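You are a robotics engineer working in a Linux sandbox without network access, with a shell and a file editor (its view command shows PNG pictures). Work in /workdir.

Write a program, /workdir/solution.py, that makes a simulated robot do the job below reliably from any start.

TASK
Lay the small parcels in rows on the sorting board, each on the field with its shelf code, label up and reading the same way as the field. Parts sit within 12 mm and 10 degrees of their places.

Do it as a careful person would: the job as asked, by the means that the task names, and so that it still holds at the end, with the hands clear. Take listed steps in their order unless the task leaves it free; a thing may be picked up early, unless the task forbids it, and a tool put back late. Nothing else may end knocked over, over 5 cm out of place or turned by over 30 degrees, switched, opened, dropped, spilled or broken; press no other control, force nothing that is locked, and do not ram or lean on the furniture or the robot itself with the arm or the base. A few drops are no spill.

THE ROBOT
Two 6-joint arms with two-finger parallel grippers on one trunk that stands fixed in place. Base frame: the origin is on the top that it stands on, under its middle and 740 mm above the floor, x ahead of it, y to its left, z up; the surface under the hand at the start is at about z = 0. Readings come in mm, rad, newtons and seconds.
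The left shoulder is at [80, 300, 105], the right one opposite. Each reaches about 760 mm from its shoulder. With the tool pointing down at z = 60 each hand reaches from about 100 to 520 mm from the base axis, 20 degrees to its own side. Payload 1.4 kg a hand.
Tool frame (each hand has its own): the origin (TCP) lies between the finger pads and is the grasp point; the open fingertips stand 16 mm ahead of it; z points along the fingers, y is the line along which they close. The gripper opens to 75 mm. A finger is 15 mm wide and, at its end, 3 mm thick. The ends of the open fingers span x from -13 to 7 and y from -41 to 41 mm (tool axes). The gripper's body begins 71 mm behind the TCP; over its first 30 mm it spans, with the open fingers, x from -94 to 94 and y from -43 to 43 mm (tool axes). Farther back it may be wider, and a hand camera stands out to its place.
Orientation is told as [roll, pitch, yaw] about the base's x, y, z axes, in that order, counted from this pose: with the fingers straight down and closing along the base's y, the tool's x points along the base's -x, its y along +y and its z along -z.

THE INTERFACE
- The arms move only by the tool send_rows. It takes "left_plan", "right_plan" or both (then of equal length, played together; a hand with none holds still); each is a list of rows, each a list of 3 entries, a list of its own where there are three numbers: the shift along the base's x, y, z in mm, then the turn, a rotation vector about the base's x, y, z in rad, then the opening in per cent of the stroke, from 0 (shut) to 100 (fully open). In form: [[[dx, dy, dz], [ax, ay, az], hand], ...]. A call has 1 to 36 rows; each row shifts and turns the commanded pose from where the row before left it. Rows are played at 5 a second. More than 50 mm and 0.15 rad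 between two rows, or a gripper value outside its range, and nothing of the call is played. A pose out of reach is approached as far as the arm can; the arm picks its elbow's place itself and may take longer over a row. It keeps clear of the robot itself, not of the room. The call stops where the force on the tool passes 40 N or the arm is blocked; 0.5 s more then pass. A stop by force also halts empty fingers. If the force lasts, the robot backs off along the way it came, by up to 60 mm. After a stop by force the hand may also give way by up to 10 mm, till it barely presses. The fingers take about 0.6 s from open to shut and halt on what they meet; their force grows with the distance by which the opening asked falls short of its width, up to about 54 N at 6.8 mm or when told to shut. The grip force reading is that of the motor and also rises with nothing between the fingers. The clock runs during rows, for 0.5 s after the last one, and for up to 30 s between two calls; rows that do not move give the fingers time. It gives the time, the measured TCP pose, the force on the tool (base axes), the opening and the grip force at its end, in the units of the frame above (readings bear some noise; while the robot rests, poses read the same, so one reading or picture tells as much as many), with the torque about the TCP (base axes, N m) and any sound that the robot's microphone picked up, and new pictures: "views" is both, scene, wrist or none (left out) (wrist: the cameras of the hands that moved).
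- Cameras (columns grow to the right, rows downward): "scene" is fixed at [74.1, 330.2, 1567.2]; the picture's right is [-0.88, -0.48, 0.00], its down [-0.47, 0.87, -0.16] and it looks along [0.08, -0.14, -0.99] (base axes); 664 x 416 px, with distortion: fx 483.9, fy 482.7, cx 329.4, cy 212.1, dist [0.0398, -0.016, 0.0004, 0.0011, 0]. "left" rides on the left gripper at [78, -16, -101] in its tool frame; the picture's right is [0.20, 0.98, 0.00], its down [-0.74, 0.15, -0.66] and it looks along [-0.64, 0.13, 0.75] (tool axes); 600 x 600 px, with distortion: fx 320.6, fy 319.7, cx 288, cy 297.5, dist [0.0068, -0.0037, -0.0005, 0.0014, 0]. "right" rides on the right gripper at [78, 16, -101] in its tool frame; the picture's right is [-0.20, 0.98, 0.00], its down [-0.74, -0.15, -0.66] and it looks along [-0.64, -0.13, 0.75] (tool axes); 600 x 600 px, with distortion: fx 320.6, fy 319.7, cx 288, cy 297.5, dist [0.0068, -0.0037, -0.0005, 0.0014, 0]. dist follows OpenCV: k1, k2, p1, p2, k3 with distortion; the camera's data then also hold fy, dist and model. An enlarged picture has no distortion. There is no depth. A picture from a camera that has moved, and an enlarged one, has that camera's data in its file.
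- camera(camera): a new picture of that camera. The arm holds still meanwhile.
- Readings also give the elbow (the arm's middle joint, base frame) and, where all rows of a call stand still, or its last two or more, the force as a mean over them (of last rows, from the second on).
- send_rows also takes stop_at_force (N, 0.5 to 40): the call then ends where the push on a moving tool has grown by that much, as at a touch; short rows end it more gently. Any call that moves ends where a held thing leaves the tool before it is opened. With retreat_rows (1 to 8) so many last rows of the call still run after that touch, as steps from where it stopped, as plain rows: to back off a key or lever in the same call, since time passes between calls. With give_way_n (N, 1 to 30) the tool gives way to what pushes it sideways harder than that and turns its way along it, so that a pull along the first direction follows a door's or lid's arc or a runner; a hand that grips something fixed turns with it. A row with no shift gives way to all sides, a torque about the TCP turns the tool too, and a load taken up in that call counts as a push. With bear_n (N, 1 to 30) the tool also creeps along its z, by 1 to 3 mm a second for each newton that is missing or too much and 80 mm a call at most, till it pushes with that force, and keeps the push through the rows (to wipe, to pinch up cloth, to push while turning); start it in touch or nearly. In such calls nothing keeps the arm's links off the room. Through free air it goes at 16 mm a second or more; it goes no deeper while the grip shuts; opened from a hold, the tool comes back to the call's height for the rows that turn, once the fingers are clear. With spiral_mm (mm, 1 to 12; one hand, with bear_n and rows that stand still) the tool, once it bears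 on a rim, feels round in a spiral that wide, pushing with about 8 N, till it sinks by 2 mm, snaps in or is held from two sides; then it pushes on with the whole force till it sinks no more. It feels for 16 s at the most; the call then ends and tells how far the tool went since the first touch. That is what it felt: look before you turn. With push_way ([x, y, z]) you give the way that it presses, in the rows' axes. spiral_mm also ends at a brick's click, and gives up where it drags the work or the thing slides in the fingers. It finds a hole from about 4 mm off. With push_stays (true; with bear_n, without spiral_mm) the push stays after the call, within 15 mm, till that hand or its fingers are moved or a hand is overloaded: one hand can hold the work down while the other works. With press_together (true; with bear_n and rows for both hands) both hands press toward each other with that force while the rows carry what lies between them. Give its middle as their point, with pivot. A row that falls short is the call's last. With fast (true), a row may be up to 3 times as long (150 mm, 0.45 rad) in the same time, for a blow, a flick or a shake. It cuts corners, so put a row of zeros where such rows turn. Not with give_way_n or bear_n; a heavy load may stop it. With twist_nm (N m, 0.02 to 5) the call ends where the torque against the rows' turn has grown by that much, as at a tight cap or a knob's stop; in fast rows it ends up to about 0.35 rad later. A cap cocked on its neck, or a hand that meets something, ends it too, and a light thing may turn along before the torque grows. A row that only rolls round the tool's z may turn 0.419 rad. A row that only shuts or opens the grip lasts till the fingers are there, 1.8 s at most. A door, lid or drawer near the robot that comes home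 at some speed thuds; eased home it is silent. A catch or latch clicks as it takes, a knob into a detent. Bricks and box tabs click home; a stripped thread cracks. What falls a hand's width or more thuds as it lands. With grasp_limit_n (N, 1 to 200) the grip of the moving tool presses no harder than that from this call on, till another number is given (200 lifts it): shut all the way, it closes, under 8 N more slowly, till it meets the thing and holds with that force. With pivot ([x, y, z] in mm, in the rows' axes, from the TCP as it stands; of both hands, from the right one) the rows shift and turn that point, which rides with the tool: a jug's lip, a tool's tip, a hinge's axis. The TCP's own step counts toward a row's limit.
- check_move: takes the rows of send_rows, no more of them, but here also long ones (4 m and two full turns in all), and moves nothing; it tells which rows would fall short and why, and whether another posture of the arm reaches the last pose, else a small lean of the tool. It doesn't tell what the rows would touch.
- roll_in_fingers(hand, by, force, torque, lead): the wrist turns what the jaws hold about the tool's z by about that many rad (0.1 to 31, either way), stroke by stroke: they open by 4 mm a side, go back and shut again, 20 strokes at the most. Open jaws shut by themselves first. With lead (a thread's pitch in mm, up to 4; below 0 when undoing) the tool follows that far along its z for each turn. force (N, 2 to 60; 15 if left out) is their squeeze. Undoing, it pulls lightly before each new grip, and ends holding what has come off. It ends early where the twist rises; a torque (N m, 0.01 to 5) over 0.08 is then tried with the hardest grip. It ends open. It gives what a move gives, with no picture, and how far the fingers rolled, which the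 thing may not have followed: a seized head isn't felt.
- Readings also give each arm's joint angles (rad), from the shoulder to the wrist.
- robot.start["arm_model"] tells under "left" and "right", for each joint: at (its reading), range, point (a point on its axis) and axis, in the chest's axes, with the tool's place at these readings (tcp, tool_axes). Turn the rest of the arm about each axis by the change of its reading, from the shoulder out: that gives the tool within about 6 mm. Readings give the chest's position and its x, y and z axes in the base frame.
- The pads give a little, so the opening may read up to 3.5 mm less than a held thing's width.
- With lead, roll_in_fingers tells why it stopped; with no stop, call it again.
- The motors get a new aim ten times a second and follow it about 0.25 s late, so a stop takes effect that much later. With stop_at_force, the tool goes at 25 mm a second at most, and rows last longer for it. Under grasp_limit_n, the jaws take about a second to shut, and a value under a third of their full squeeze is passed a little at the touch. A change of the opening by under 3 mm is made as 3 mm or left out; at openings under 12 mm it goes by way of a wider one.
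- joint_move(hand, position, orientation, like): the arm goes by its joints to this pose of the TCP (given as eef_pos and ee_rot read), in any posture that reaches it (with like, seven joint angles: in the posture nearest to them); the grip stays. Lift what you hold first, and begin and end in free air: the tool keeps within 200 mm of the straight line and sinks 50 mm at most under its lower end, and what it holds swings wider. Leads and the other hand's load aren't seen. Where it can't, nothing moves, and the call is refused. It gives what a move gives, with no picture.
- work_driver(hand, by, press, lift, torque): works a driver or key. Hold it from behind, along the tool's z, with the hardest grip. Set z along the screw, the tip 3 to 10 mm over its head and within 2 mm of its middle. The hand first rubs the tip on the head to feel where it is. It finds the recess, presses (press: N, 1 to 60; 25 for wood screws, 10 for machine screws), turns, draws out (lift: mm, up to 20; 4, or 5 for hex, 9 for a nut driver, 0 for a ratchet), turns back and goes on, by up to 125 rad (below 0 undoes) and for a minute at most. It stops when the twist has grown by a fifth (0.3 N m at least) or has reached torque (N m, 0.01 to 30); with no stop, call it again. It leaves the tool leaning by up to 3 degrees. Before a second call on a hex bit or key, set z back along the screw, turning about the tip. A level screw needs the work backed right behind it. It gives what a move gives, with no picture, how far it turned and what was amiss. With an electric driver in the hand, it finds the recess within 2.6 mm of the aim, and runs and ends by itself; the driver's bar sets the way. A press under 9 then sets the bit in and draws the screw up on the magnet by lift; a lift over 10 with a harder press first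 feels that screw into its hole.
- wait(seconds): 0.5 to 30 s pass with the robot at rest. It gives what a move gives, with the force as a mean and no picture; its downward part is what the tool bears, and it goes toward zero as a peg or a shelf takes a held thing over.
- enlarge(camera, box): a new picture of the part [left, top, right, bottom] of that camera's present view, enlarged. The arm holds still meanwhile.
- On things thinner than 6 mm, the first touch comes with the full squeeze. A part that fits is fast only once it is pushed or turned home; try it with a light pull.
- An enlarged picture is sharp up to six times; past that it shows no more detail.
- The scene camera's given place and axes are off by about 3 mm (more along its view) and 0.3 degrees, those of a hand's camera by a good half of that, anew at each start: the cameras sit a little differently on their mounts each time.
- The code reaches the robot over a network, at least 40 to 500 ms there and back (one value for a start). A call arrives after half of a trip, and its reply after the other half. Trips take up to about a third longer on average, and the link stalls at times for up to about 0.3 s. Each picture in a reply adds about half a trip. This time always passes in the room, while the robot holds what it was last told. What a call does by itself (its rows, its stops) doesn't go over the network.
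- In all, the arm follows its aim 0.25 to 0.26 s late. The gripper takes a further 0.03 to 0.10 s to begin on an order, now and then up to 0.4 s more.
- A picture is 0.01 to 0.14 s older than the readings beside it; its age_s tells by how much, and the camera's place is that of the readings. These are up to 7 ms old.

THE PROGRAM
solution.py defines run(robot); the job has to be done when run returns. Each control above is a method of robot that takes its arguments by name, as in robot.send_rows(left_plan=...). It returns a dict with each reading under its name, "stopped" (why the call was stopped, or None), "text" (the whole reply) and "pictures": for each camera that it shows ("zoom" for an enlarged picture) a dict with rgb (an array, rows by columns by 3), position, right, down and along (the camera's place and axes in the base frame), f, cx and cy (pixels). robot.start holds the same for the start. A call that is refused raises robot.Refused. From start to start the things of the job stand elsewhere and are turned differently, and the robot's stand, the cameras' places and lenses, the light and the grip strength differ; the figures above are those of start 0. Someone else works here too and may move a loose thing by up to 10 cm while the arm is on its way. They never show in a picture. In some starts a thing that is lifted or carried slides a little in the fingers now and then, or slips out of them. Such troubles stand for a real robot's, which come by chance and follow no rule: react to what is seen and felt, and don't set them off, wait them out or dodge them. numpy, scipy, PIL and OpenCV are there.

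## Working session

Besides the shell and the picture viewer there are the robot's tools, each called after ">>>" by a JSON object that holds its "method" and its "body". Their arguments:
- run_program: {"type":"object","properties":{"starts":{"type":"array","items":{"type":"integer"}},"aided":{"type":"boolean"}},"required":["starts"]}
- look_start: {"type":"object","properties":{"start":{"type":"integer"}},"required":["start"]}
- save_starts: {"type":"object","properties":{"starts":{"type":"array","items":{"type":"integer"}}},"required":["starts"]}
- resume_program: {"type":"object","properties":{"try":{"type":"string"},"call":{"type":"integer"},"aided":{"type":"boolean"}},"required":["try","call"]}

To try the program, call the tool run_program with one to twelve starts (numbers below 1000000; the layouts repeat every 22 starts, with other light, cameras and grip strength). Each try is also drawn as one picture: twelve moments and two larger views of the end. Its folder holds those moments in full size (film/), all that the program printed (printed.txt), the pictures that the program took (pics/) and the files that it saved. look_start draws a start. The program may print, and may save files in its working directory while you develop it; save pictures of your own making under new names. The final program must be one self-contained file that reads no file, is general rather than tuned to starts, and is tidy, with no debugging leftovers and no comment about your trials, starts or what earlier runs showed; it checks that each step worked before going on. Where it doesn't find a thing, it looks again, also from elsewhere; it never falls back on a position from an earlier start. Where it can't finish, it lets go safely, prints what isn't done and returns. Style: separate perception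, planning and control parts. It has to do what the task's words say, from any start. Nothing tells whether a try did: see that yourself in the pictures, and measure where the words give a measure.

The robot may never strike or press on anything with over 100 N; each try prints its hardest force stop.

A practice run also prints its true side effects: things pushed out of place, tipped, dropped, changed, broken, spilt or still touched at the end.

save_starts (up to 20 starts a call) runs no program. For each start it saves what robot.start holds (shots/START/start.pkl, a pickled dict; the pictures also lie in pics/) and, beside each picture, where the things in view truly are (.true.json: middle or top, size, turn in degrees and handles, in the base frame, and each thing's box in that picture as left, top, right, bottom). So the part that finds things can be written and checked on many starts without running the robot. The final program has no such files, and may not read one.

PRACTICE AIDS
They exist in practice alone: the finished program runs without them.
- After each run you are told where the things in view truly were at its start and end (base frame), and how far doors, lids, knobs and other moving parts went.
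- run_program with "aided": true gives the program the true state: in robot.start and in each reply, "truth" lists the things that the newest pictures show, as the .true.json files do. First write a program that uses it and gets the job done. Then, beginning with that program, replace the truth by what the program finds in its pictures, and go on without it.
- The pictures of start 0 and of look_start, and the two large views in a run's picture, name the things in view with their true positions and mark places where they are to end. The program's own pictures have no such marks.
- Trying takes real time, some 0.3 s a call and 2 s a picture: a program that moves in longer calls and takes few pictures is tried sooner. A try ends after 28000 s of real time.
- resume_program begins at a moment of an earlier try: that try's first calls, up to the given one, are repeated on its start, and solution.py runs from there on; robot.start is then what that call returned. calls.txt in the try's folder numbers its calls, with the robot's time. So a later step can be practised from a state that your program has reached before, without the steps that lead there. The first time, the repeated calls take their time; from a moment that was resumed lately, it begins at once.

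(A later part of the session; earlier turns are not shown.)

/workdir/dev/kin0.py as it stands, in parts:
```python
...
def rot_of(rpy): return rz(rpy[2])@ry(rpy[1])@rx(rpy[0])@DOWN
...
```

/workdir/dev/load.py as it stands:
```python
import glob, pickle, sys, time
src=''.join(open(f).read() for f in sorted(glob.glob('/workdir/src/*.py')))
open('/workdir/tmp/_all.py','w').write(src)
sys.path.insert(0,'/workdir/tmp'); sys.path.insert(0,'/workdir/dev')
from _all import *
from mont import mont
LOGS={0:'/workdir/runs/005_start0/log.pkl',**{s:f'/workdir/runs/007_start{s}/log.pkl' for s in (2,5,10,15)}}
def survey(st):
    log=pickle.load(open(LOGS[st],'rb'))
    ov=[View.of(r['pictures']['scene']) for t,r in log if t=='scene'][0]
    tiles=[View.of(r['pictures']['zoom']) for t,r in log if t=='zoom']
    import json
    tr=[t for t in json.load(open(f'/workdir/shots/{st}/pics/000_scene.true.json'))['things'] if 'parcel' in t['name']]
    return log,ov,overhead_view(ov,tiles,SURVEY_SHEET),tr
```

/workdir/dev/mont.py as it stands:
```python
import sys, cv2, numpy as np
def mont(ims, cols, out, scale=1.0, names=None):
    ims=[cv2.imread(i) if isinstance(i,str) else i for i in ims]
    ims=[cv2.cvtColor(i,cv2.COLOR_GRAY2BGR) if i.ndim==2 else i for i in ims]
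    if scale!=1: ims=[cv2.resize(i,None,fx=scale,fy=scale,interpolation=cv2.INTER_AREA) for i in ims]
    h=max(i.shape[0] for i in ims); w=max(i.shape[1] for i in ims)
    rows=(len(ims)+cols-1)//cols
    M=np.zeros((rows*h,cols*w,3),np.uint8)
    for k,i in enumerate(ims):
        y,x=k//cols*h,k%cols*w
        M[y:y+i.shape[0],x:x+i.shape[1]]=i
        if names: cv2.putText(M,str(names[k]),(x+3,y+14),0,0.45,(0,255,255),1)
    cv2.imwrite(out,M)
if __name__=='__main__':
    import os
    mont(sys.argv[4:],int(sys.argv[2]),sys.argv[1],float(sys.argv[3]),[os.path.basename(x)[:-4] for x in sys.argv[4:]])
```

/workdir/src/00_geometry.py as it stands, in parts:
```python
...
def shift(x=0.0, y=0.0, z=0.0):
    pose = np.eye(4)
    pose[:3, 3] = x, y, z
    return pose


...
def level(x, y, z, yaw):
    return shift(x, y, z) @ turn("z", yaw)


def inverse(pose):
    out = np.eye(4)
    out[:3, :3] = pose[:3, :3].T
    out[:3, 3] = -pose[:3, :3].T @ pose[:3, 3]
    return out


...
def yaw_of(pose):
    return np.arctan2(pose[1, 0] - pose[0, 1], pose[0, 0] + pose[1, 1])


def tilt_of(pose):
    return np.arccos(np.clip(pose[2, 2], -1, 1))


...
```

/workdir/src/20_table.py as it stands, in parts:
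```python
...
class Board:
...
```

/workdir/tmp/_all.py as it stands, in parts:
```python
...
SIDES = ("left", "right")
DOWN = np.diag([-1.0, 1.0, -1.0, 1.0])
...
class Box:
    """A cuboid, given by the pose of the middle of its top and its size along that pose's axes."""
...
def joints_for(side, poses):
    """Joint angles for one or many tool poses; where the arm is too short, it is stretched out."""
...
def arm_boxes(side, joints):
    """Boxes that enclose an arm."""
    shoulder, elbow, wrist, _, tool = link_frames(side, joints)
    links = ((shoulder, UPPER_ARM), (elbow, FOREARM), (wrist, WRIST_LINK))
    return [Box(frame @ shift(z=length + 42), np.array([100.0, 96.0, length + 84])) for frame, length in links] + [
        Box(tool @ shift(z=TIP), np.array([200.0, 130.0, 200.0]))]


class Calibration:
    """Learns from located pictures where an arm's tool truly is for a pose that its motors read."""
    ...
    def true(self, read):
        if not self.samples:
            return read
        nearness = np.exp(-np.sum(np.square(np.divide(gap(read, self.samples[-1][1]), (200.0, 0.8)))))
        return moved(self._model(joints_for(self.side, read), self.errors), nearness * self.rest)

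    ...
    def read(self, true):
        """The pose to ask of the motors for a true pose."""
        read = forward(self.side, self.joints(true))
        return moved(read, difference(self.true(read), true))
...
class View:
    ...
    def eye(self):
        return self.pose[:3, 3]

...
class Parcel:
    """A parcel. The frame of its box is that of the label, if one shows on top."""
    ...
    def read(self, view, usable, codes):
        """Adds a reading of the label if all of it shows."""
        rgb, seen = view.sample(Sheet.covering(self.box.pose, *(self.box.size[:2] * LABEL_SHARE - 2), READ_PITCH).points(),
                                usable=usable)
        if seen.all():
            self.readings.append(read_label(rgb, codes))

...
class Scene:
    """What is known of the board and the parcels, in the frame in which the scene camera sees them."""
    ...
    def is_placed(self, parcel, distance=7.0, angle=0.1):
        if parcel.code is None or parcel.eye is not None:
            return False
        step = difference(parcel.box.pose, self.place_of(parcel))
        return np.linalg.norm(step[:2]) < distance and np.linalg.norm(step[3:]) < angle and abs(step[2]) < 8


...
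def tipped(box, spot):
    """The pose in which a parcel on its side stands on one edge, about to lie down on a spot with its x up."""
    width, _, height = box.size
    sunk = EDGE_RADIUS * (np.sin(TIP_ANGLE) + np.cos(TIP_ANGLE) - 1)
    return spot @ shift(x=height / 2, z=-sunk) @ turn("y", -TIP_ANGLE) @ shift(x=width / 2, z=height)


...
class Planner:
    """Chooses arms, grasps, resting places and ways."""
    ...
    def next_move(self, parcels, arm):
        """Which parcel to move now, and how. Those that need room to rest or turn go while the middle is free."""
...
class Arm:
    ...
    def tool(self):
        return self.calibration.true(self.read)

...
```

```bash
    """Moves one tool to true poses. Each move starts from the measured pose, so errors don't add up."""

    def __init__(self, link, side):
        self.link, self.side, self.calibration = link, side, Calibration(side)
        self.opening = STROKE

    @property
    def read(self):
        pose = shift(*self.link.reply[f"{self.side}_eef_pos"])
        pose[:3, :3] = Rotation.from_euler("xyz", self.link.reply[f"{self.side}_ee_rot"]).as_matrix()
        return pose @ DOWN

    @property
    def tool(self):
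        return self.calibration.true(self.read)

    @property
    def joints(self):
        return joints_for(self.side, self.read)

    @property
    def width(self):
        return self.link.reply[f"{self.side}_gripper_width"]

    def rows(self, reads, stride):
        """Rows that pass through these poses of the motors and then stand still."""
        grip, rows = float(100 * self.opening / STROKE), []
        for start, goal in zip([self.read] + reads, reads):
            step = difference(start, goal)
            count = int(max(np.linalg.norm(step[:3]) / stride, np.linalg.norm(step[3:]) / 0.14)) + 1
            rows += [[(step[:3] / count).tolist(), (step[3:] / count).tolist(), grip]] * count
        return rows + [[[0, 0, 0], [0, 0, 0], grip]]

    def follow(self, poses, stride=48.0, **options):
        """Goes through true poses; gives the reason if that was stopped."""
        return self.link.send({self.side: self.rows([self.calibration.read(pose) for pose in poses], stride)}, **options)

    def swing_rows(self, joints):
        """Rows that turn all joints evenly to these angles."""
        count = int(np.abs(joints - self.joints).max() / 0.11) + 2
        return self.rows([forward(self.side, q) for q in np.linspace(self.joints, joints, count)[1:]], 48.0)

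    def grip(self, opening):
        self.opening = float(np.clip(opening, 0.0, STROKE))
        return self.link.send({self.side: self.rows([], 1.0)}, grasp_limit_n=GRIP_FORCE)


E
cat > src/70_job.py <<'E'
# ======================================================================================
# The job
# ======================================================================================

# Postures of the left arm, out of the other's way and the scene camera's; the right one mirrors them.
PARKS = (np.array([2.0, -0.1, 1.65, 1.4, 0.0, 0.0]), np.array([0.9, -0.5, 1.9, 1.4, 0.0, 0.0]))
MOST_STEPS, MOST_FAILURES = 70, 4


class Job:
    def __init__(self, robot):
        self.link = Link(robot)
        self.arms = {side: Arm(self.link, side) for side in SIDES}
        self.scene = self.planner = self.working = self.current = None
        self.surveyed = False

    # ---- Moving about

    def park(self, sides, posture=PARKS[0]):
        plans = {}
        for arm in (self.arms[side] for side in sides):
            joints = posture * (MIRROR[arm.side], 1, 1, 1, 1, 1)
            if np.abs(arm.joints - joints).max() > 0.15:
                up = self.planner.climb(arm.side, arm.tool, None)[1:] if self.planner else []
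                if up:
                    arm.follow(up, 25.0)
                plans[arm.side] = arm.swing_rows(joints)
        if plans and (stopped := self.link.send(plans)):
            raise Setback(f"parking was stopped: {stopped}")

    def travel(self, side, goal, load=None):
        """Takes an arm to above a tool pose and gives its camera's view from there."""
        arm = self.arms[side]
        self.park([other for other in SIDES if other != side])
        self.working = side
        route = self.planner.route(side, arm.tool, goal, load)
        if stopped := arm.follow(route, views="wrist"):
            raise Setback(f"the {side} arm was stopped on its way: {stopped}")
        return self.look(arm, load)

    def look(self, arm, load=None):
        """The hand camera's view, located on the ground where that is possible."""
        tool = arm.tool
        view = View.from_hand(self.link.picture(arm.side), arm.read, tool, arm.width)
        hidden = self.scene.others(None) + self.scene.fixtures + ([Box(tool @ load.pose, load.size)] if load else [])
        correction = self.scene.ground.locate(view, view.without(hidden, 5))
        if correction is not None:
            arm.calibration.learn(arm.read, correction @ tool)
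            view.pose = correction @ view.pose
        return view

    def descend(self, arm, goal, load=None, slack=4.0, **options):
        """Brings the tool down to a pose, feeling its way over the last part. Gives by how much it falls short."""
        poses = self.planner.climb(arm.side, goal, load)[::-1]
        last = [pose for pose in poses if pose[2, 3] < goal[2, 3] + 35]
        stopped = arm.follow([pose for pose in poses if pose[2, 3] < arm.tool[2, 3] + 5 and pose[2, 3] >= goal[2, 3] + 35], 21.0)
        if stopped:
            raise Setback(f"the {arm.side} arm was stopped on its way down: {stopped}")
        arm.follow(last, 6.0, stop_at_force=TOUCH_FORCE)
        if gap(arm.tool, goal)[0] > slack:
            arm.follow([goal], 6.0, stop_at_force=TOUCH_FORCE)
        return gap(arm.tool, goal)[0]

    # ---- Finding things

    def survey(self):
        """Looks over the whole table; where parcels are missing, also with the arms elsewhere and from the hands."""
        for posture in PARKS:
            self.park(SIDES, posture)
            hidden = TRUNK + [box for arm in self.arms.values() for box in arm_boxes(arm.side, arm.joints)]
            view = self.link.overhead(hidden)
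            if self.scene is None and (board := find_board(view)) is not None:
                self.scene = Scene(board)
                self.planner = Planner(self.scene, {side: arm.calibration for side, arm in self.arms.items()})
            if self.scene is not None:
                self.scene.survey(view)
                if len(self.scene.parcels) >= len(self.scene.board.fields):
                    break
        if self.scene is None:
            raise Setback("the board's fields can't be made out")
        self.surveyed = True

    def inspect(self, parcel, sideways):
        """Has a hand camera look at a parcel that showed no label."""
        side, tool = self.planner.viewpoint(parcel, self.working, sideways)
        if side is None:
            raise Setback("a parcel can't be looked at")
        view = self.travel(side, tool)
        found = self.scene.examine(view, parcel)
        if found is None:
            raise Setback("a parcel isn't where it was seen")
        if found.label is None and sideways:
            self.scene.find_face(view, found)
        self.scene.assign()
        return found

    # ---- Moving parcels

    def approach(self, parcel, move):
        """Hovers over the grasp until a close look confirms the move. Gives that move, or None if it is off."""
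        for _ in range(3):
            arm, tool = self.arms[move.side], parcel.box.pose @ move.grasp
            arm.opening = min(parcel.box.size[0] + 2 * PICK_PLAY + 4, STROKE)
            found = self.scene.examine(self.travel(move.side, tool), parcel)
            if found is None:
                raise Setback("a parcel isn't where it was seen")
            self.scene.assign()
            if found is not parcel or self.scene.is_placed(parcel):
                return None
            move = self.planner.move_for(parcel, 2, move.side)
            if move is None:
                raise Setback("a parcel can't be moved")
            distance, angle = gap(tool, parcel.box.pose @ move.grasp)
            if move.side == arm.side and distance < 45 and angle < 0.45:
                return move
        return None

    def pick(self, parcel, move):
        """Takes hold of a parcel. Gives its box in the tool's frame."""
        arm, box = self.arms[move.side], parcel.box
        arm.opening = min(box.size[0] + 2 * PICK_PLAY, STROKE)
        if self.descend(arm, box.pose @ move.grasp) > 8:
            raise Setback("the fingers can't get down beside a parcel")
        arm.grip(0.0)
        if abs(arm.width - box.size[0]) > 10:
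            raise Setback("the fingers didn't close on the parcel")
        pose = inverse(arm.tool) @ box.pose
        across = np.sign(pose[1, 0]) * np.array([0.0, 1.0, 0.0])
        pose = moved(pose, np.r_[0.0, -pose[1, 3], 0.0, np.cross(pose[:3, 0], across)])
        self.scene.parcels.remove(parcel)
        return Box(pose, np.r_[arm.width + 1.5, box.size[1:]])

    def put(self, parcel, move, load):
        """Carries the held parcel to the move's goal and lets go of it there."""
        arm = self.arms[move.side]
        view = self.travel(move.side, move.goal @ inverse(load.pose), load)
        if arm.width < load.size[0] - 10:
            raise Setback("a parcel has slipped from the fingers")
        if parcel.label is not None:
            parcel.box = Box(arm.tool @ load.pose, load.size)
            fit = parcel.find_label(view, view.usable, IN_HAND)
            if fit.agreement > 0.68:
                load.pose = inverse(arm.tool) @ fit.pose
        tool = self.planner.reachable(move.side, move.goal @ inverse(load.pose))
        sunk = Box(move.goal, load.size).corners()[:, 2].min() - Box(tool @ load.pose, load.size).corners()[:, 2].min()
        if self.descend(arm, shift(z=sunk - 1) @ tool, load) > 10:
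            raise Setback("a parcel can't be set down")
        parcel.box = Box(arm.tool @ load.pose, load.size)
        arm.grip(load.size[0] + 2 * PLACE_PLAY + (3 if move.purpose == "tip" else 0))
        self.scene.parcels.append(parcel)
        if move.purpose == "tip":
            arm.follow([retreat_from(move.goal) @ arm.tool], 8.0)
            spot = move.goal @ inverse(tipped(load, np.eye(4)))
            parcel.box = Box(spot @ shift(z=load.size[0]), load.size[::-1].copy())
            parcel.faced = False
            self.current = self.inspect(parcel, False)
        else:
            arm.follow(self.planner.climb(move.side, arm.tool, None)[1:], 21.0, views="wrist")
            if self.scene.examine(self.look(arm), parcel) is None:
                raise Setback("a parcel isn't where it was set down")

    def let_go(self):
        """Leaves both hands open and empty."""
        for arm in self.arms.values():
            if arm.opening == 0.0:
                arm.grip(arm.width + 2 * PLACE_PLAY if arm.width > 15 else STROKE)

    def step(self):
        """Does the next thing that is to be done; False if there is none."""
        pending = [parcel for parcel in self.scene.parcels if not self.scene.is_placed(parcel) and parcel.failures < MOST_FAILURES]
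        unread = [parcel for parcel in pending if parcel.label is None]
        pending = unread or [parcel for parcel in pending if parcel.code is not None]
        parcel, move = self.planner.next_move([self.current], self.working) if self.current in pending else (None, None)
        if move is None:
            parcel, move = self.planner.next_move(pending, self.working)
        if move is None:
            return False
        self.current, self.surveyed = parcel, False
        if parcel.label is None and not parcel.faced:
            self.inspect(parcel, True)
        elif (move := self.approach(parcel, move)) is not None:
            self.put(parcel, move, self.pick(parcel, move))
        return True

    def work(self):
        self.survey()
        for _ in range(MOST_STEPS):
            try:
                if not self.step():
                    if self.surveyed:
                        return
                    self.survey()
            except Setback as setback:
                print(f"Looking again: {setback}.")
                if self.current is not None:
                    self.current.failures += 1
                self.let_go()
                self.survey()

    def report(self):
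        done = {parcel.code for parcel in self.scene.parcels if self.scene.is_placed(parcel, 11.0, 0.16)}
        missing = [code for code in self.scene.board.fields if code not in done]
        print(f"Not done: {', '.join(missing)}." if missing else "Every parcel lies on its field.")


def run(robot):
    job = Job(robot)
    job.work()
    job.report()
E
cat > dev/t_plan.py <<'E'
import sys; sys.path.insert(0,'/workdir/dev')
from load import *
import json,types
CODES=[f'{a}-{b}' for a in (8,11) for b in range(1,7)]
def things(st):
    return [t for t in json.load(open(f'/workdir/shots/{st}/pics/000_scene.true.json'))['things'] if 'parcel' in t['name']]
for st in (0,2,5,10,15):
    log,ov,top,tr=survey(st); b=find_board(top)
    from kin0 import rot_of
    r=[r for t,r in log if t=='scene'][0]
    hid=list(TRUNK)
    for s in SIDES:
        tool=shift(*r[s+'_eef_pos']); tool[:3,:3]=rot_of(r[s+'_ee_rot']); hid+=arm_boxes(s,joints_for(s,tool))
    top.usable=top.without(hid,0)
    t0=time.time(); sc=Scene(b); sc.survey(top); print(st,'survey %.1f'%(time.time()-t0),len(sc.parcels),[(p.code,round(max(p.readings[0].values()))) for p in sc.parcels if p.code])
    for p in sc.parcels:
        if p.label is None: print('   ',p.box.pose[:3,3].round(1),p.box.size.round(1),[t['centre'] for t in tr if t['tilt']])
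    im=top.rgb[...,::-1].copy(); im[top.usable==0]//=2
    for x in sc.fixtures+sc.others(None): cv2.polylines(im,[cv2.convexHull(top.project(x.corners()).astype(np.float32)).astype(np.int32)],True,(0,0,255),2)
    pts=cloth_points(ov); print('   tiles',len(tile_boxes(ov,pts,.75)),pts.min(0),pts.max(0),sc.ground.table.corners()[1::2,:2].round(0).tolist())
    cv2.imwrite(f'tmp/s{st}.png',im)
mont([f'tmp/s{s}.png' for s in (0,2,5,10,15)],2,'tmp/a.png',0.38)
E
python3 dev/t_plan.py
```

```text
Traceback (most recent call last):
  File "/workdir/dev/t_plan.py", line 13, in <module>
    tool=shift(*r[s+'_eef_pos']); tool[:3,:3]=rot_of(r[s+'_ee_rot']); hid+=arm_boxes(s,joints_for(s,tool))
                ~^^^^^^^^^^^^^^
KeyError: 'left_eef_pos'
```

View /workdir/tmp/a.png

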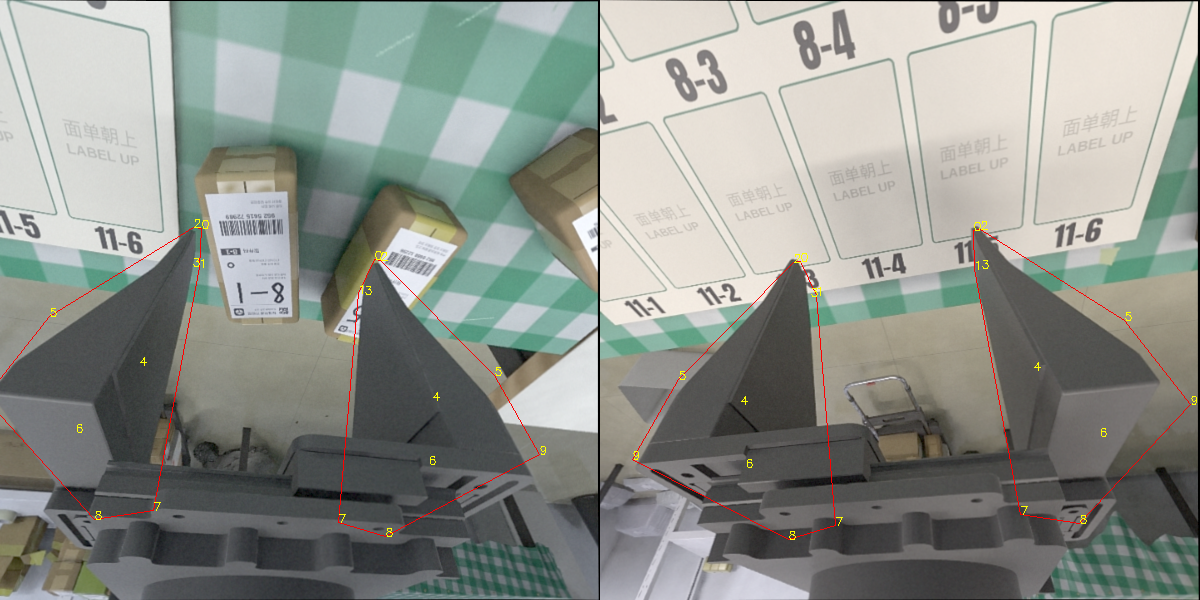

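```bash
cd /workdir; python3 - <<'E'
s=open('dev/t_plan.py').read()
s=s.replace("tool=shift(*r[s+'_eef_pos']); tool[:3,:3]=rot_of(r[s+'_ee_rot']); hid+=arm_boxes(s,joints_for(s,tool))","hid+=arm_boxes(s,PARKS[0]*(MIRROR[s],1,1,1,1,1))")
open('dev/t_plan.py','w').write(s)
E
python3 dev/t_plan.py
```

```text
0 survey 4.9 12 [('11-5', 31), ('8-5', 38), ('11-3', 34), ('8-3', 31), ('11-4', 37), ('8-6', 43), ('8-1', 31), ('8-2', 38), ('11-1', 27), ('11-6', 34)]
    [264.6 383.7  49.5] [ 48.8 109.2  49.5] [[352.0, -149.0, 27.0], [261.0, 386.0, 27.0]]
    [ 355.  -152.7   51.3] [36.3 99.4 51.3] [[352.0, -149.0, 27.0], [261.0, 386.0, 27.0]]
   tiles 10 [ -17.5 -497.5    0. ] [517.5 752.5   0. ] [[511.0, 730.0], [509.0, -477.0], [-99.0, 731.0], [-101.0, -475.0]]
2 survey 4.7 12 [('11-3', 33), ('11-4', 37), ('8-5', 38), ('8-3', 30), ('8-2', 39), ('11-1', 28), ('11-5', 31), ('8-6', 40), ('8-1', 31), ('11-6', 34)]
    [213.2  95.6  48.1] [ 49.8 109.8  48.1] [[429.0, -457.0, 27.0], [216.0, 93.0, 27.0]]
    [ 428.2 -456.2   50.7] [ 35.5 100.8  50.7] [[429.0, -457.0, 27.0], [216.0, 93.0, 27.0]]
   tiles 10 [ -17.5 -797.5    0. ] [517.5 457.5   0. ] [[-99.0, -770.0], [-99.0, 431.0], [510.0, -770.0], [510.0, 431.0]]
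5 survey 4.9 12 [('8-5', 39), ('11-3', 33), ('8-1', 32), ('8-2', 40), ('11-4', 38), ('8-6', 43), ('8-3', 34), ('11-1', 28), ('11-5', 31), ('11-6', 35)]
    [245.7 488.5  49.9] [ 48.  108.8  49.9] [[428.0, -61.0, 27.0], [250.0, 485.0, 27.0]]
    [426.8 -59.3  49.6] [ 36.5 103.5  49.6] [[428.0, -61.0, 27.0], [250.0, 485.0, 27.0]]
   tiles 10 [ -17.5 -397.5    0. ] [517.5 857.5   0. ] [[-99.0, -374.0], [-99.0, 835.0], [504.0, -374.0], [504.0, 835.0]]
10 survey 4.8 12 [('8-5', 39), ('8-1', 31), ('11-3', 33), ('8-3', 31), ('8-6', 42), ('8-2', 38), ('11-5', 31), ('11-4', 37), ('11-1', 28), ('11-6', 33)]
    [143.4 103.6  53.5] [ 46.4 110.3  53.5] [[376.0, -438.0, 27.0], [156.0, 103.0, 27.0]]
    [ 362.3 -440.7   51. ] [37.1 98.5 51. ] [[376.0, -438.0, 27.0], [156.0, 103.0, 27.0]]
   tiles 9 [ -17.5 -797.5    0. ] [517.5 457.5   0. ] [[-99.0, -776.0], [-99.0, 431.0], [495.0, -776.0], [495.0, 431.0]]
15 survey 4.8 12 [('11-4', 38), ('8-3', 33), ('8-5', 39), ('8-1', 32), ('8-2', 40), ('11-5', 31), ('8-6', 43), ('11-1', 28), ('11-3', 34)]
    [183.9 279.8  53.5] [46.7 97.7 53.5] [[379.0, -228.0, 27.0], [178.0, 281.0, 27.0]]
    [ 378.6 -232.3   51.4] [38.4 99.5 51.4] [[379.0, -228.0, 27.0], [178.0, 281.0, 27.0]]
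    [ 195.  -496.3   50.3] [ 45.  103.3  50.3] [[379.0, -228.0, 27.0], [178.0, 281.0, 27.0]]
   tiles 8 [ -17.5 -617.5    0. ] [517.5 657.5   0. ] [[510.0, 630.0], [505.0, -578.0], [-98.0, 633.0], [-104.0, -575.0]]
```

View /workdir/tmp/a.png

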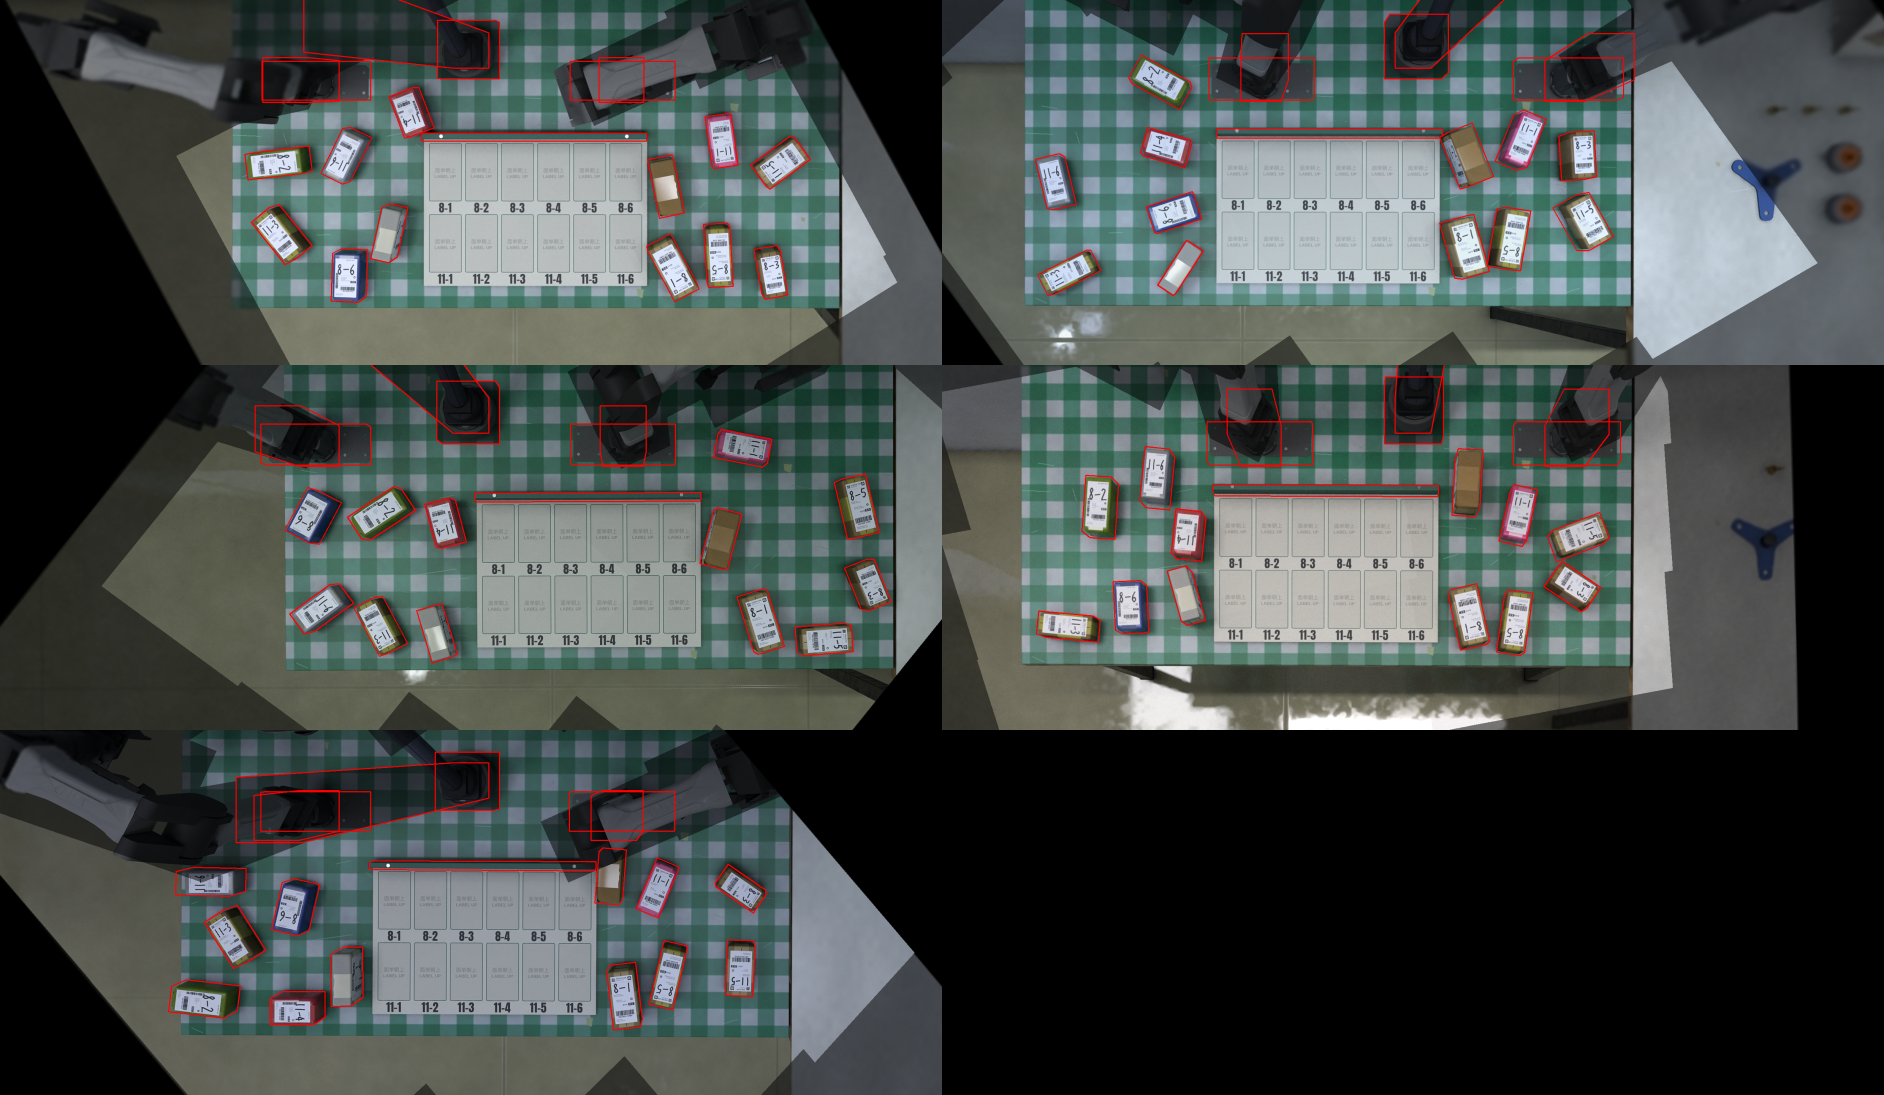

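```bash
cd /workdir; cat > dev/t_plan2.py <<'E'
import sys; sys.path.insert(0,'/workdir/dev')
from load import *
import json,types
CODES=[f'{a}-{b}' for a in (8,11) for b in range(1,7)]
def things(st):
    import glob
    out=[t for t in json.load(open(f'/workdir/shots/{st}/pics/000_scene.true.json'))['things'] if 'parcel' in t['name']]
    return out
SIZES=[(52,108,50),(50,104,42),(46,88,54),(54,100,36),(48,110,46),(52,92,40),(48,98,33),(54,106,45),(46,102,38),(50,86,48),(52,96,31),(47,94,43)]
LEFT={0,2,4,6,7,10}
def make(st,flip=0):
    tr=things(st); ps=[]
    for t in tr:
        k=int(np.argmin([np.abs(np.array(s)-t['size']).sum() for s in SIZES])); t['k']=k
    yl=min(t['centre'][1] for t in tr if t['k'] in LEFT); yr=max(t['centre'][1] for t in tr if t['k'] not in LEFT)
    yc=(yl+yr)/2
    fields={c:level(240+140*(k//6),yc-177.5+71*(k%6),3,np.pi/2) for k,c in enumerate(CODES)}
    mid=level(319,yc,3,np.pi/2)
    b=Board(Box(mid,np.array([440,290,3.])),Box(mid@shift(y=150,z=19),np.array([440,14,22.])),fields)
    sc=Scene(b); sc.ground=types.SimpleNamespace(table=Box(level(200,yc,0,0),np.array([600,1200,40.])))
    for t in tr:
        w,l,h=SIZES[t['k']]
        if t['tilt']: p=Parcel(Box(level(*t['centre'][:2],w,np.radians(np.random.RandomState(st+t['k']).uniform(-25,25)+90+180*flip)),np.array([h,l,w],float)),faced=True)
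        else: p=Parcel(Box(level(*t['centre'][:2],h,np.radians(t['yaw'])),np.array([w,l,h],float)),label=1,code=CODES[t['k']])
        p.k=t['k']; sc.parcels.append(p)
    return sc,yc
if __name__=='__main__':
  for st in map(int,sys.argv[1:]):
    sc,yc=make(st,st%2); pl=Planner(sc,{s:Calibration(s) for s in SIDES}); arm=None; cur=None; out=[]; t0=time.time()
    for n in range(40):
        pend=[p for p in sc.parcels if not sc.is_placed(p)]
        pend=[p for p in pend if p.label is None] or pend
        p,m=pl.next_move([cur],arm) if cur in pend else (None,None)
        if m is None: p,m=pl.next_move(pend,arm)
        if m is None: break
        cur,arm=p,m.side
        out.append(f"{CODES[p.k]}{m.side[0].upper()}{m.purpose[0]}{np.degrees(tilt_of(m.grasp@DOWN)):.0f}/{m.cost:.0f}")
        if m.purpose=='tip':
            spot=m.goal@inverse(tipped(p.box,np.eye(4))); p.box=Box(spot@shift(z=p.box.size[0]),p.box.size[::-1].copy()); p.label=1; p.code=CODES[p.k]
        else: p.box.pose=m.goal
    print(st,'yc',yc,len(sc.parcels),'moves',len(out),'left',[(CODES[p.k],p.box.pose[:2,3].round(),round(np.degrees(yaw_of(p.box.pose)))) for p in sc.parcels if not sc.is_placed(p)],'t %.0f'%(time.time()-t0),' '.join(out),flush=True)
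E
export OMP_NUM_THREADS=1; (python3 dev/t_plan2.py 0 1 2 3 4 5 6 7 8 9 > tmp/p1.txt 2>&1 & sleep 1; python3 dev/t_plan2.py 10 11 12 13 14 15 16 17 18 19 > tmp/p2.txt 2>&1; wait); cat tmp/p1.txt tmp/p2.txt
```

```text
0 yc 139.5 12 moves 18 left [] t 8 8-4Rt0/5 11-2Lt0/6 11-5Lp0/4 8-4Lp0/4 11-6Rr0/11 11-6Lp10/7 8-6Rr0/9 8-6Lp0/4 8-5Lr0/9 8-5Lp0/4 11-1Lr0/9 11-1Rp0/5 8-2Rp0/4 11-2Lp0/5 11-4Lp0/4 8-1Lp0/5 8-3Lp10/5 11-3Rp20/6
1 yc -61.0 12 moves 20 left [] t 6 8-4Rt0/5 11-2Lt0/7 11-2Rp10/5 11-1Lr0/9 11-1Rp0/5 8-1Lr0/10 8-1Rp10/5 11-3Rr0/9 11-3Rp0/4 8-2Rr10/10 8-2Rp0/5 11-6Rp20/7 8-6Rp10/4 8-3Lp0/5 8-4Lp0/5 11-5Lr0/9 11-5Lp0/4 11-4Rr0/9 11-4Rp0/4 8-5Lp10/6
2 yc -184.0 12 moves 18 left [] t 7 8-4Rt0/5 11-2Rt0/6 11-2Rp0/4 8-1Rp20/6 11-1Lr0/9 11-1Rp0/5 11-3Rr20/10 11-3Rp0/4 8-2Rr0/9 8-2Rp0/5 8-3Lr0/9 8-3Rp0/5 11-4Rp10/5 11-6Rp10/4 8-4Rp0/5 8-6Rp10/5 11-5Lp10/6 8-5Lp0/5
3 yc 155.5 12 moves 14 left [('8-3', array([193., 592.]), 147), ('8-4', array([345.,   0.]), 0), ('11-1', array([288., 484.]), 90), ('11-2', array([275., 140.]), -90), ('11-3', array([ 405., -283.]), -65)] t 8 8-4Rt0/5 11-2Lt0/6 11-6Rr0/9 11-6Lp0/5 11-5Lr10/9 11-5Lp0/4 8-6Rr0/9 8-6Lp0/4 11-4Lr0/9 11-4Lp0/4 8-5Lr0/10 8-5Lp0/4 8-2Rp20/9 8-1Lp0/6
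4 yc -160.0 12 moves 17 left [] t 5 8-4Rt0/5 11-2Rt0/6 11-2Rp0/4 11-1Rp0/5 8-2Rp0/4 8-3Lp20/6 8-1Lr0/9 8-1Rp0/5 11-3Rr20/10 11-3Rp0/4 11-4Rp0/5 8-4Rp0/5 11-5Lr0/9 11-5Rp0/5 11-6Rp10/4 8-6Rp0/4 8-5Lp0/5
5 yc 220.5 12 moves 21 left [] t 8 8-4Rt10/7 11-2Lt0/6 11-4Lp0/4 8-4Lp0/4 8-5Lp10/5 11-6Rr0/9 11-6Lp0/4 11-5Lr30/15 11-5Lp0/5 8-6Rr0/9 8-6Lp0/5 11-3Rr0/9 11-3Lp0/5 11-2Lr10/9 11-2Lp0/4 8-3Lr30/11 8-3Lp0/4 11-1Lr0/9 11-1Lp0/5 8-1Lp10/4 8-2Lp10/5
6 yc -174.5 12 moves 18 left [] t 7 8-4Rt0/5 11-2Rt0/6 11-2Rp0/4 11-1Rp0/5 8-2Rp0/4 8-1Lr0/9 8-1Rp0/5 11-3Rr20/10 11-3Rp0/4 8-3Lr0/9 8-3Rp0/5 11-4Rp10/7 11-5Lr0/9 11-5Rp0/5 11-6Rp10/4 8-4Rp0/5 8-6Rp0/4 8-5Lp0/5
7 yc -158.5 12 moves 19 left [] t 7 8-4Rt0/5 11-2Rt0/6 11-2Rp0/4 8-2Rp0/4 8-3Lp40/9 11-1Lr0/9 11-1Rp0/5 8-1Lr0/9 8-1Rp0/5 11-3Rr20/10 11-3Rp0/4 11-4Rp10/7 8-6Rp0/4 8-4Lp10/6 11-5Lr0/9 11-5Rp0/5 11-6Rr0/9 11-6Rp10/5 8-5Lp0/5
8 yc 147.5 12 moves 19 left [] t 8 8-4Rt0/5 11-2Lt10/7 8-4Lp0/4 8-5Lp20/8 11-6Rr10/13 11-6Lp10/8 11-5Lr10/9 11-5Lp0/5 8-6Rr0/9 8-6Lp0/5 11-1Lr10/9 11-1Rp0/5 8-2Rp0/4 11-2Lp0/5 11-4Lp0/5 11-3Rr0/9 11-3Lp0/5 8-1Lp0/7 8-3Lp20/7
9 yc 36.5 12 moves 20 left [] t 8 8-4Rt0/5 11-2Lt10/7 11-6Rr0/9 11-6Lp0/4 11-1Lr0/8 11-1Rp0/5 8-6Rr0/8 8-6Lp0/4 8-5Lr0/9 8-5Lp0/4 11-5Lp10/8 8-3Lp10/5 8-4Lp10/5 11-4Rr0/10 11-4Lp10/5 11-3Rr0/9 11-3Rp0/5 11-2Lp10/6 8-1Lp0/4 8-2Rp0/5
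10 yc -165.5 12 moves 17 left [] t 7 8-4Rt0/5 11-2Rt0/6 11-2Rp0/4 11-3Rp20/7 8-2Rp0/4 8-3Lp20/7 11-1Lr0/9 11-1Rp0/5 8-1Lr0/9 8-1Rp0/5 11-4Rr0/9 11-4Rp0/4 11-6Rp10/4 8-4Rp0/5 8-6Rp0/4 11-5Lp10/6 8-5Lp0/5
11 yc -177.5 12 moves 16 left [('11-3', array([ 427., -694.]), 139)] t 14 8-4Rt10/6 11-2Rt0/6 11-2Rp0/5 8-1Rp20/6 8-2Rp10/5 8-3Rp30/6 11-1Lr0/9 11-1Rp0/5 11-4Rp10/8 8-6Rp0/5 8-4Lp10/6 11-5Lr0/9 11-5Rp0/5 11-6Rr0/9 11-6Rp10/4 8-5Lp0/5
12 yc 234.5 12 moves 19 left [] t 8 8-4Rt10/6 11-2Lt0/7 11-2Lp0/5 11-3Lp0/5 11-4Lp20/5 8-4Lp0/6 8-6Lp10/5 11-6Lr10/9 11-6Lp0/4 11-5Lr40/16 11-5Lp0/5 8-5Lr20/10 8-5Lp0/4 8-3Lr0/9 8-3Lp0/4 8-1Lr10/9 8-1Rp0/5 8-2Rp0/5 11-1Lp0/5
13 yc -170.0 12 moves 16 left [('11-6', array([ 386., -707.]), 137)] t 7 8-4Rt0/6 11-2Lt10/6 11-2Rp10/5 11-1Rp10/5 11-3Rp10/5 8-2Rp0/4 8-1Lr0/9 8-1Rp0/5 8-3Lr0/9 8-3Rp0/5 11-4Rp0/4 8-6Rp0/4 8-4Lp10/6 11-5Lr0/9 11-5Rp0/5 8-5Lp0/5
14 yc 133.5 12 moves 17 left [] t 5 8-4Rt0/5 11-2Lt0/7 8-4Lp0/4 8-5Lp20/8 11-6Rr0/9 11-6Lp0/4 8-6Rr0/9 8-6Lp0/5 11-3Rr0/11 11-3Lp0/7 11-1Lp10/4 11-2Lp0/5 11-4Lp10/5 11-5Lp0/5 8-1Lp0/4 8-3Lp0/4 8-2Rp0/6
15 yc 26.5 12 moves 19 left [] t 7 8-4Rt0/5 11-2Lt10/9 11-2Rr0/11 11-2Rp0/6 8-6Rp20/6 8-1Lp10/6 11-6Rr0/9 11-6Lp0/4 11-1Lr0/10 11-1Rp0/5 11-5Lr0/9 11-5Lp0/4 8-5Lr0/9 8-5Lp0/4 8-3Lp10/5 8-4Lp0/5 11-3Rp0/5 11-4Rp10/5 8-2Rp0/5
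16 yc -57.5 12 moves 19 left [] t 5 8-4Rt0/5 11-2Lt0/6 11-2Rp10/6 8-2Rp0/4 11-1Lr0/10 11-1Rp10/5 8-1Lr0/9 8-1Rp10/5 11-3Rr10/10 11-3Rp0/5 11-5Lr0/9 11-5Lp0/4 11-4Rr10/10 11-4Rp0/4 11-6Rp30/7 8-4Rp0/4 8-6Rp0/4 8-3Lp0/5 8-5Lp0/4
17 yc -168.0 12 moves 16 left [] t 7 8-4Rt0/5 11-2Rt0/7 11-2Rp0/4 11-1Rp0/6 11-3Rp20/6 8-1Rp20/6 8-2Rp0/5 11-4Rr10/9 11-4Rp0/4 8-3Lp20/13 8-4Lp10/6 11-5Lr0/9 11-5Rp0/5 11-6Rp10/4 8-6Rp0/4 8-5Lp0/5
18 yc -137.0 12 moves 16 left [] t 5 8-4Rt0/5 11-2Rt10/6 11-2Rp0/4 11-3Rp0/5 8-1Rp30/8 8-2Rp0/4 8-3Lp20/7 11-1Lr0/9 11-1Rp0/5 11-6Rr10/9 11-6Lp0/5 11-5Lp10/5 8-4Lp0/5 8-5Lp0/5 11-4Rp0/5 8-6Rp0/4
19 yc 129.0 12 moves 11 left [('8-3', array([430., 620.]), -100), ('8-4', array([345.,   0.]), 0), ('11-1', array([118., 668.]), 94), ('11-2', array([275., 140.]), -90), ('11-3', array([ 401., -358.]), -100)] t 4 8-4Rt0/5 11-2Lt0/6 11-4Lp10/6 11-5Lp0/5 8-5Lp0/4 11-6Rr0/9 11-6Lp0/5 8-6Rr0/9 8-6Lp0/5 8-1Lp0/4 8-2Rp0/5
```

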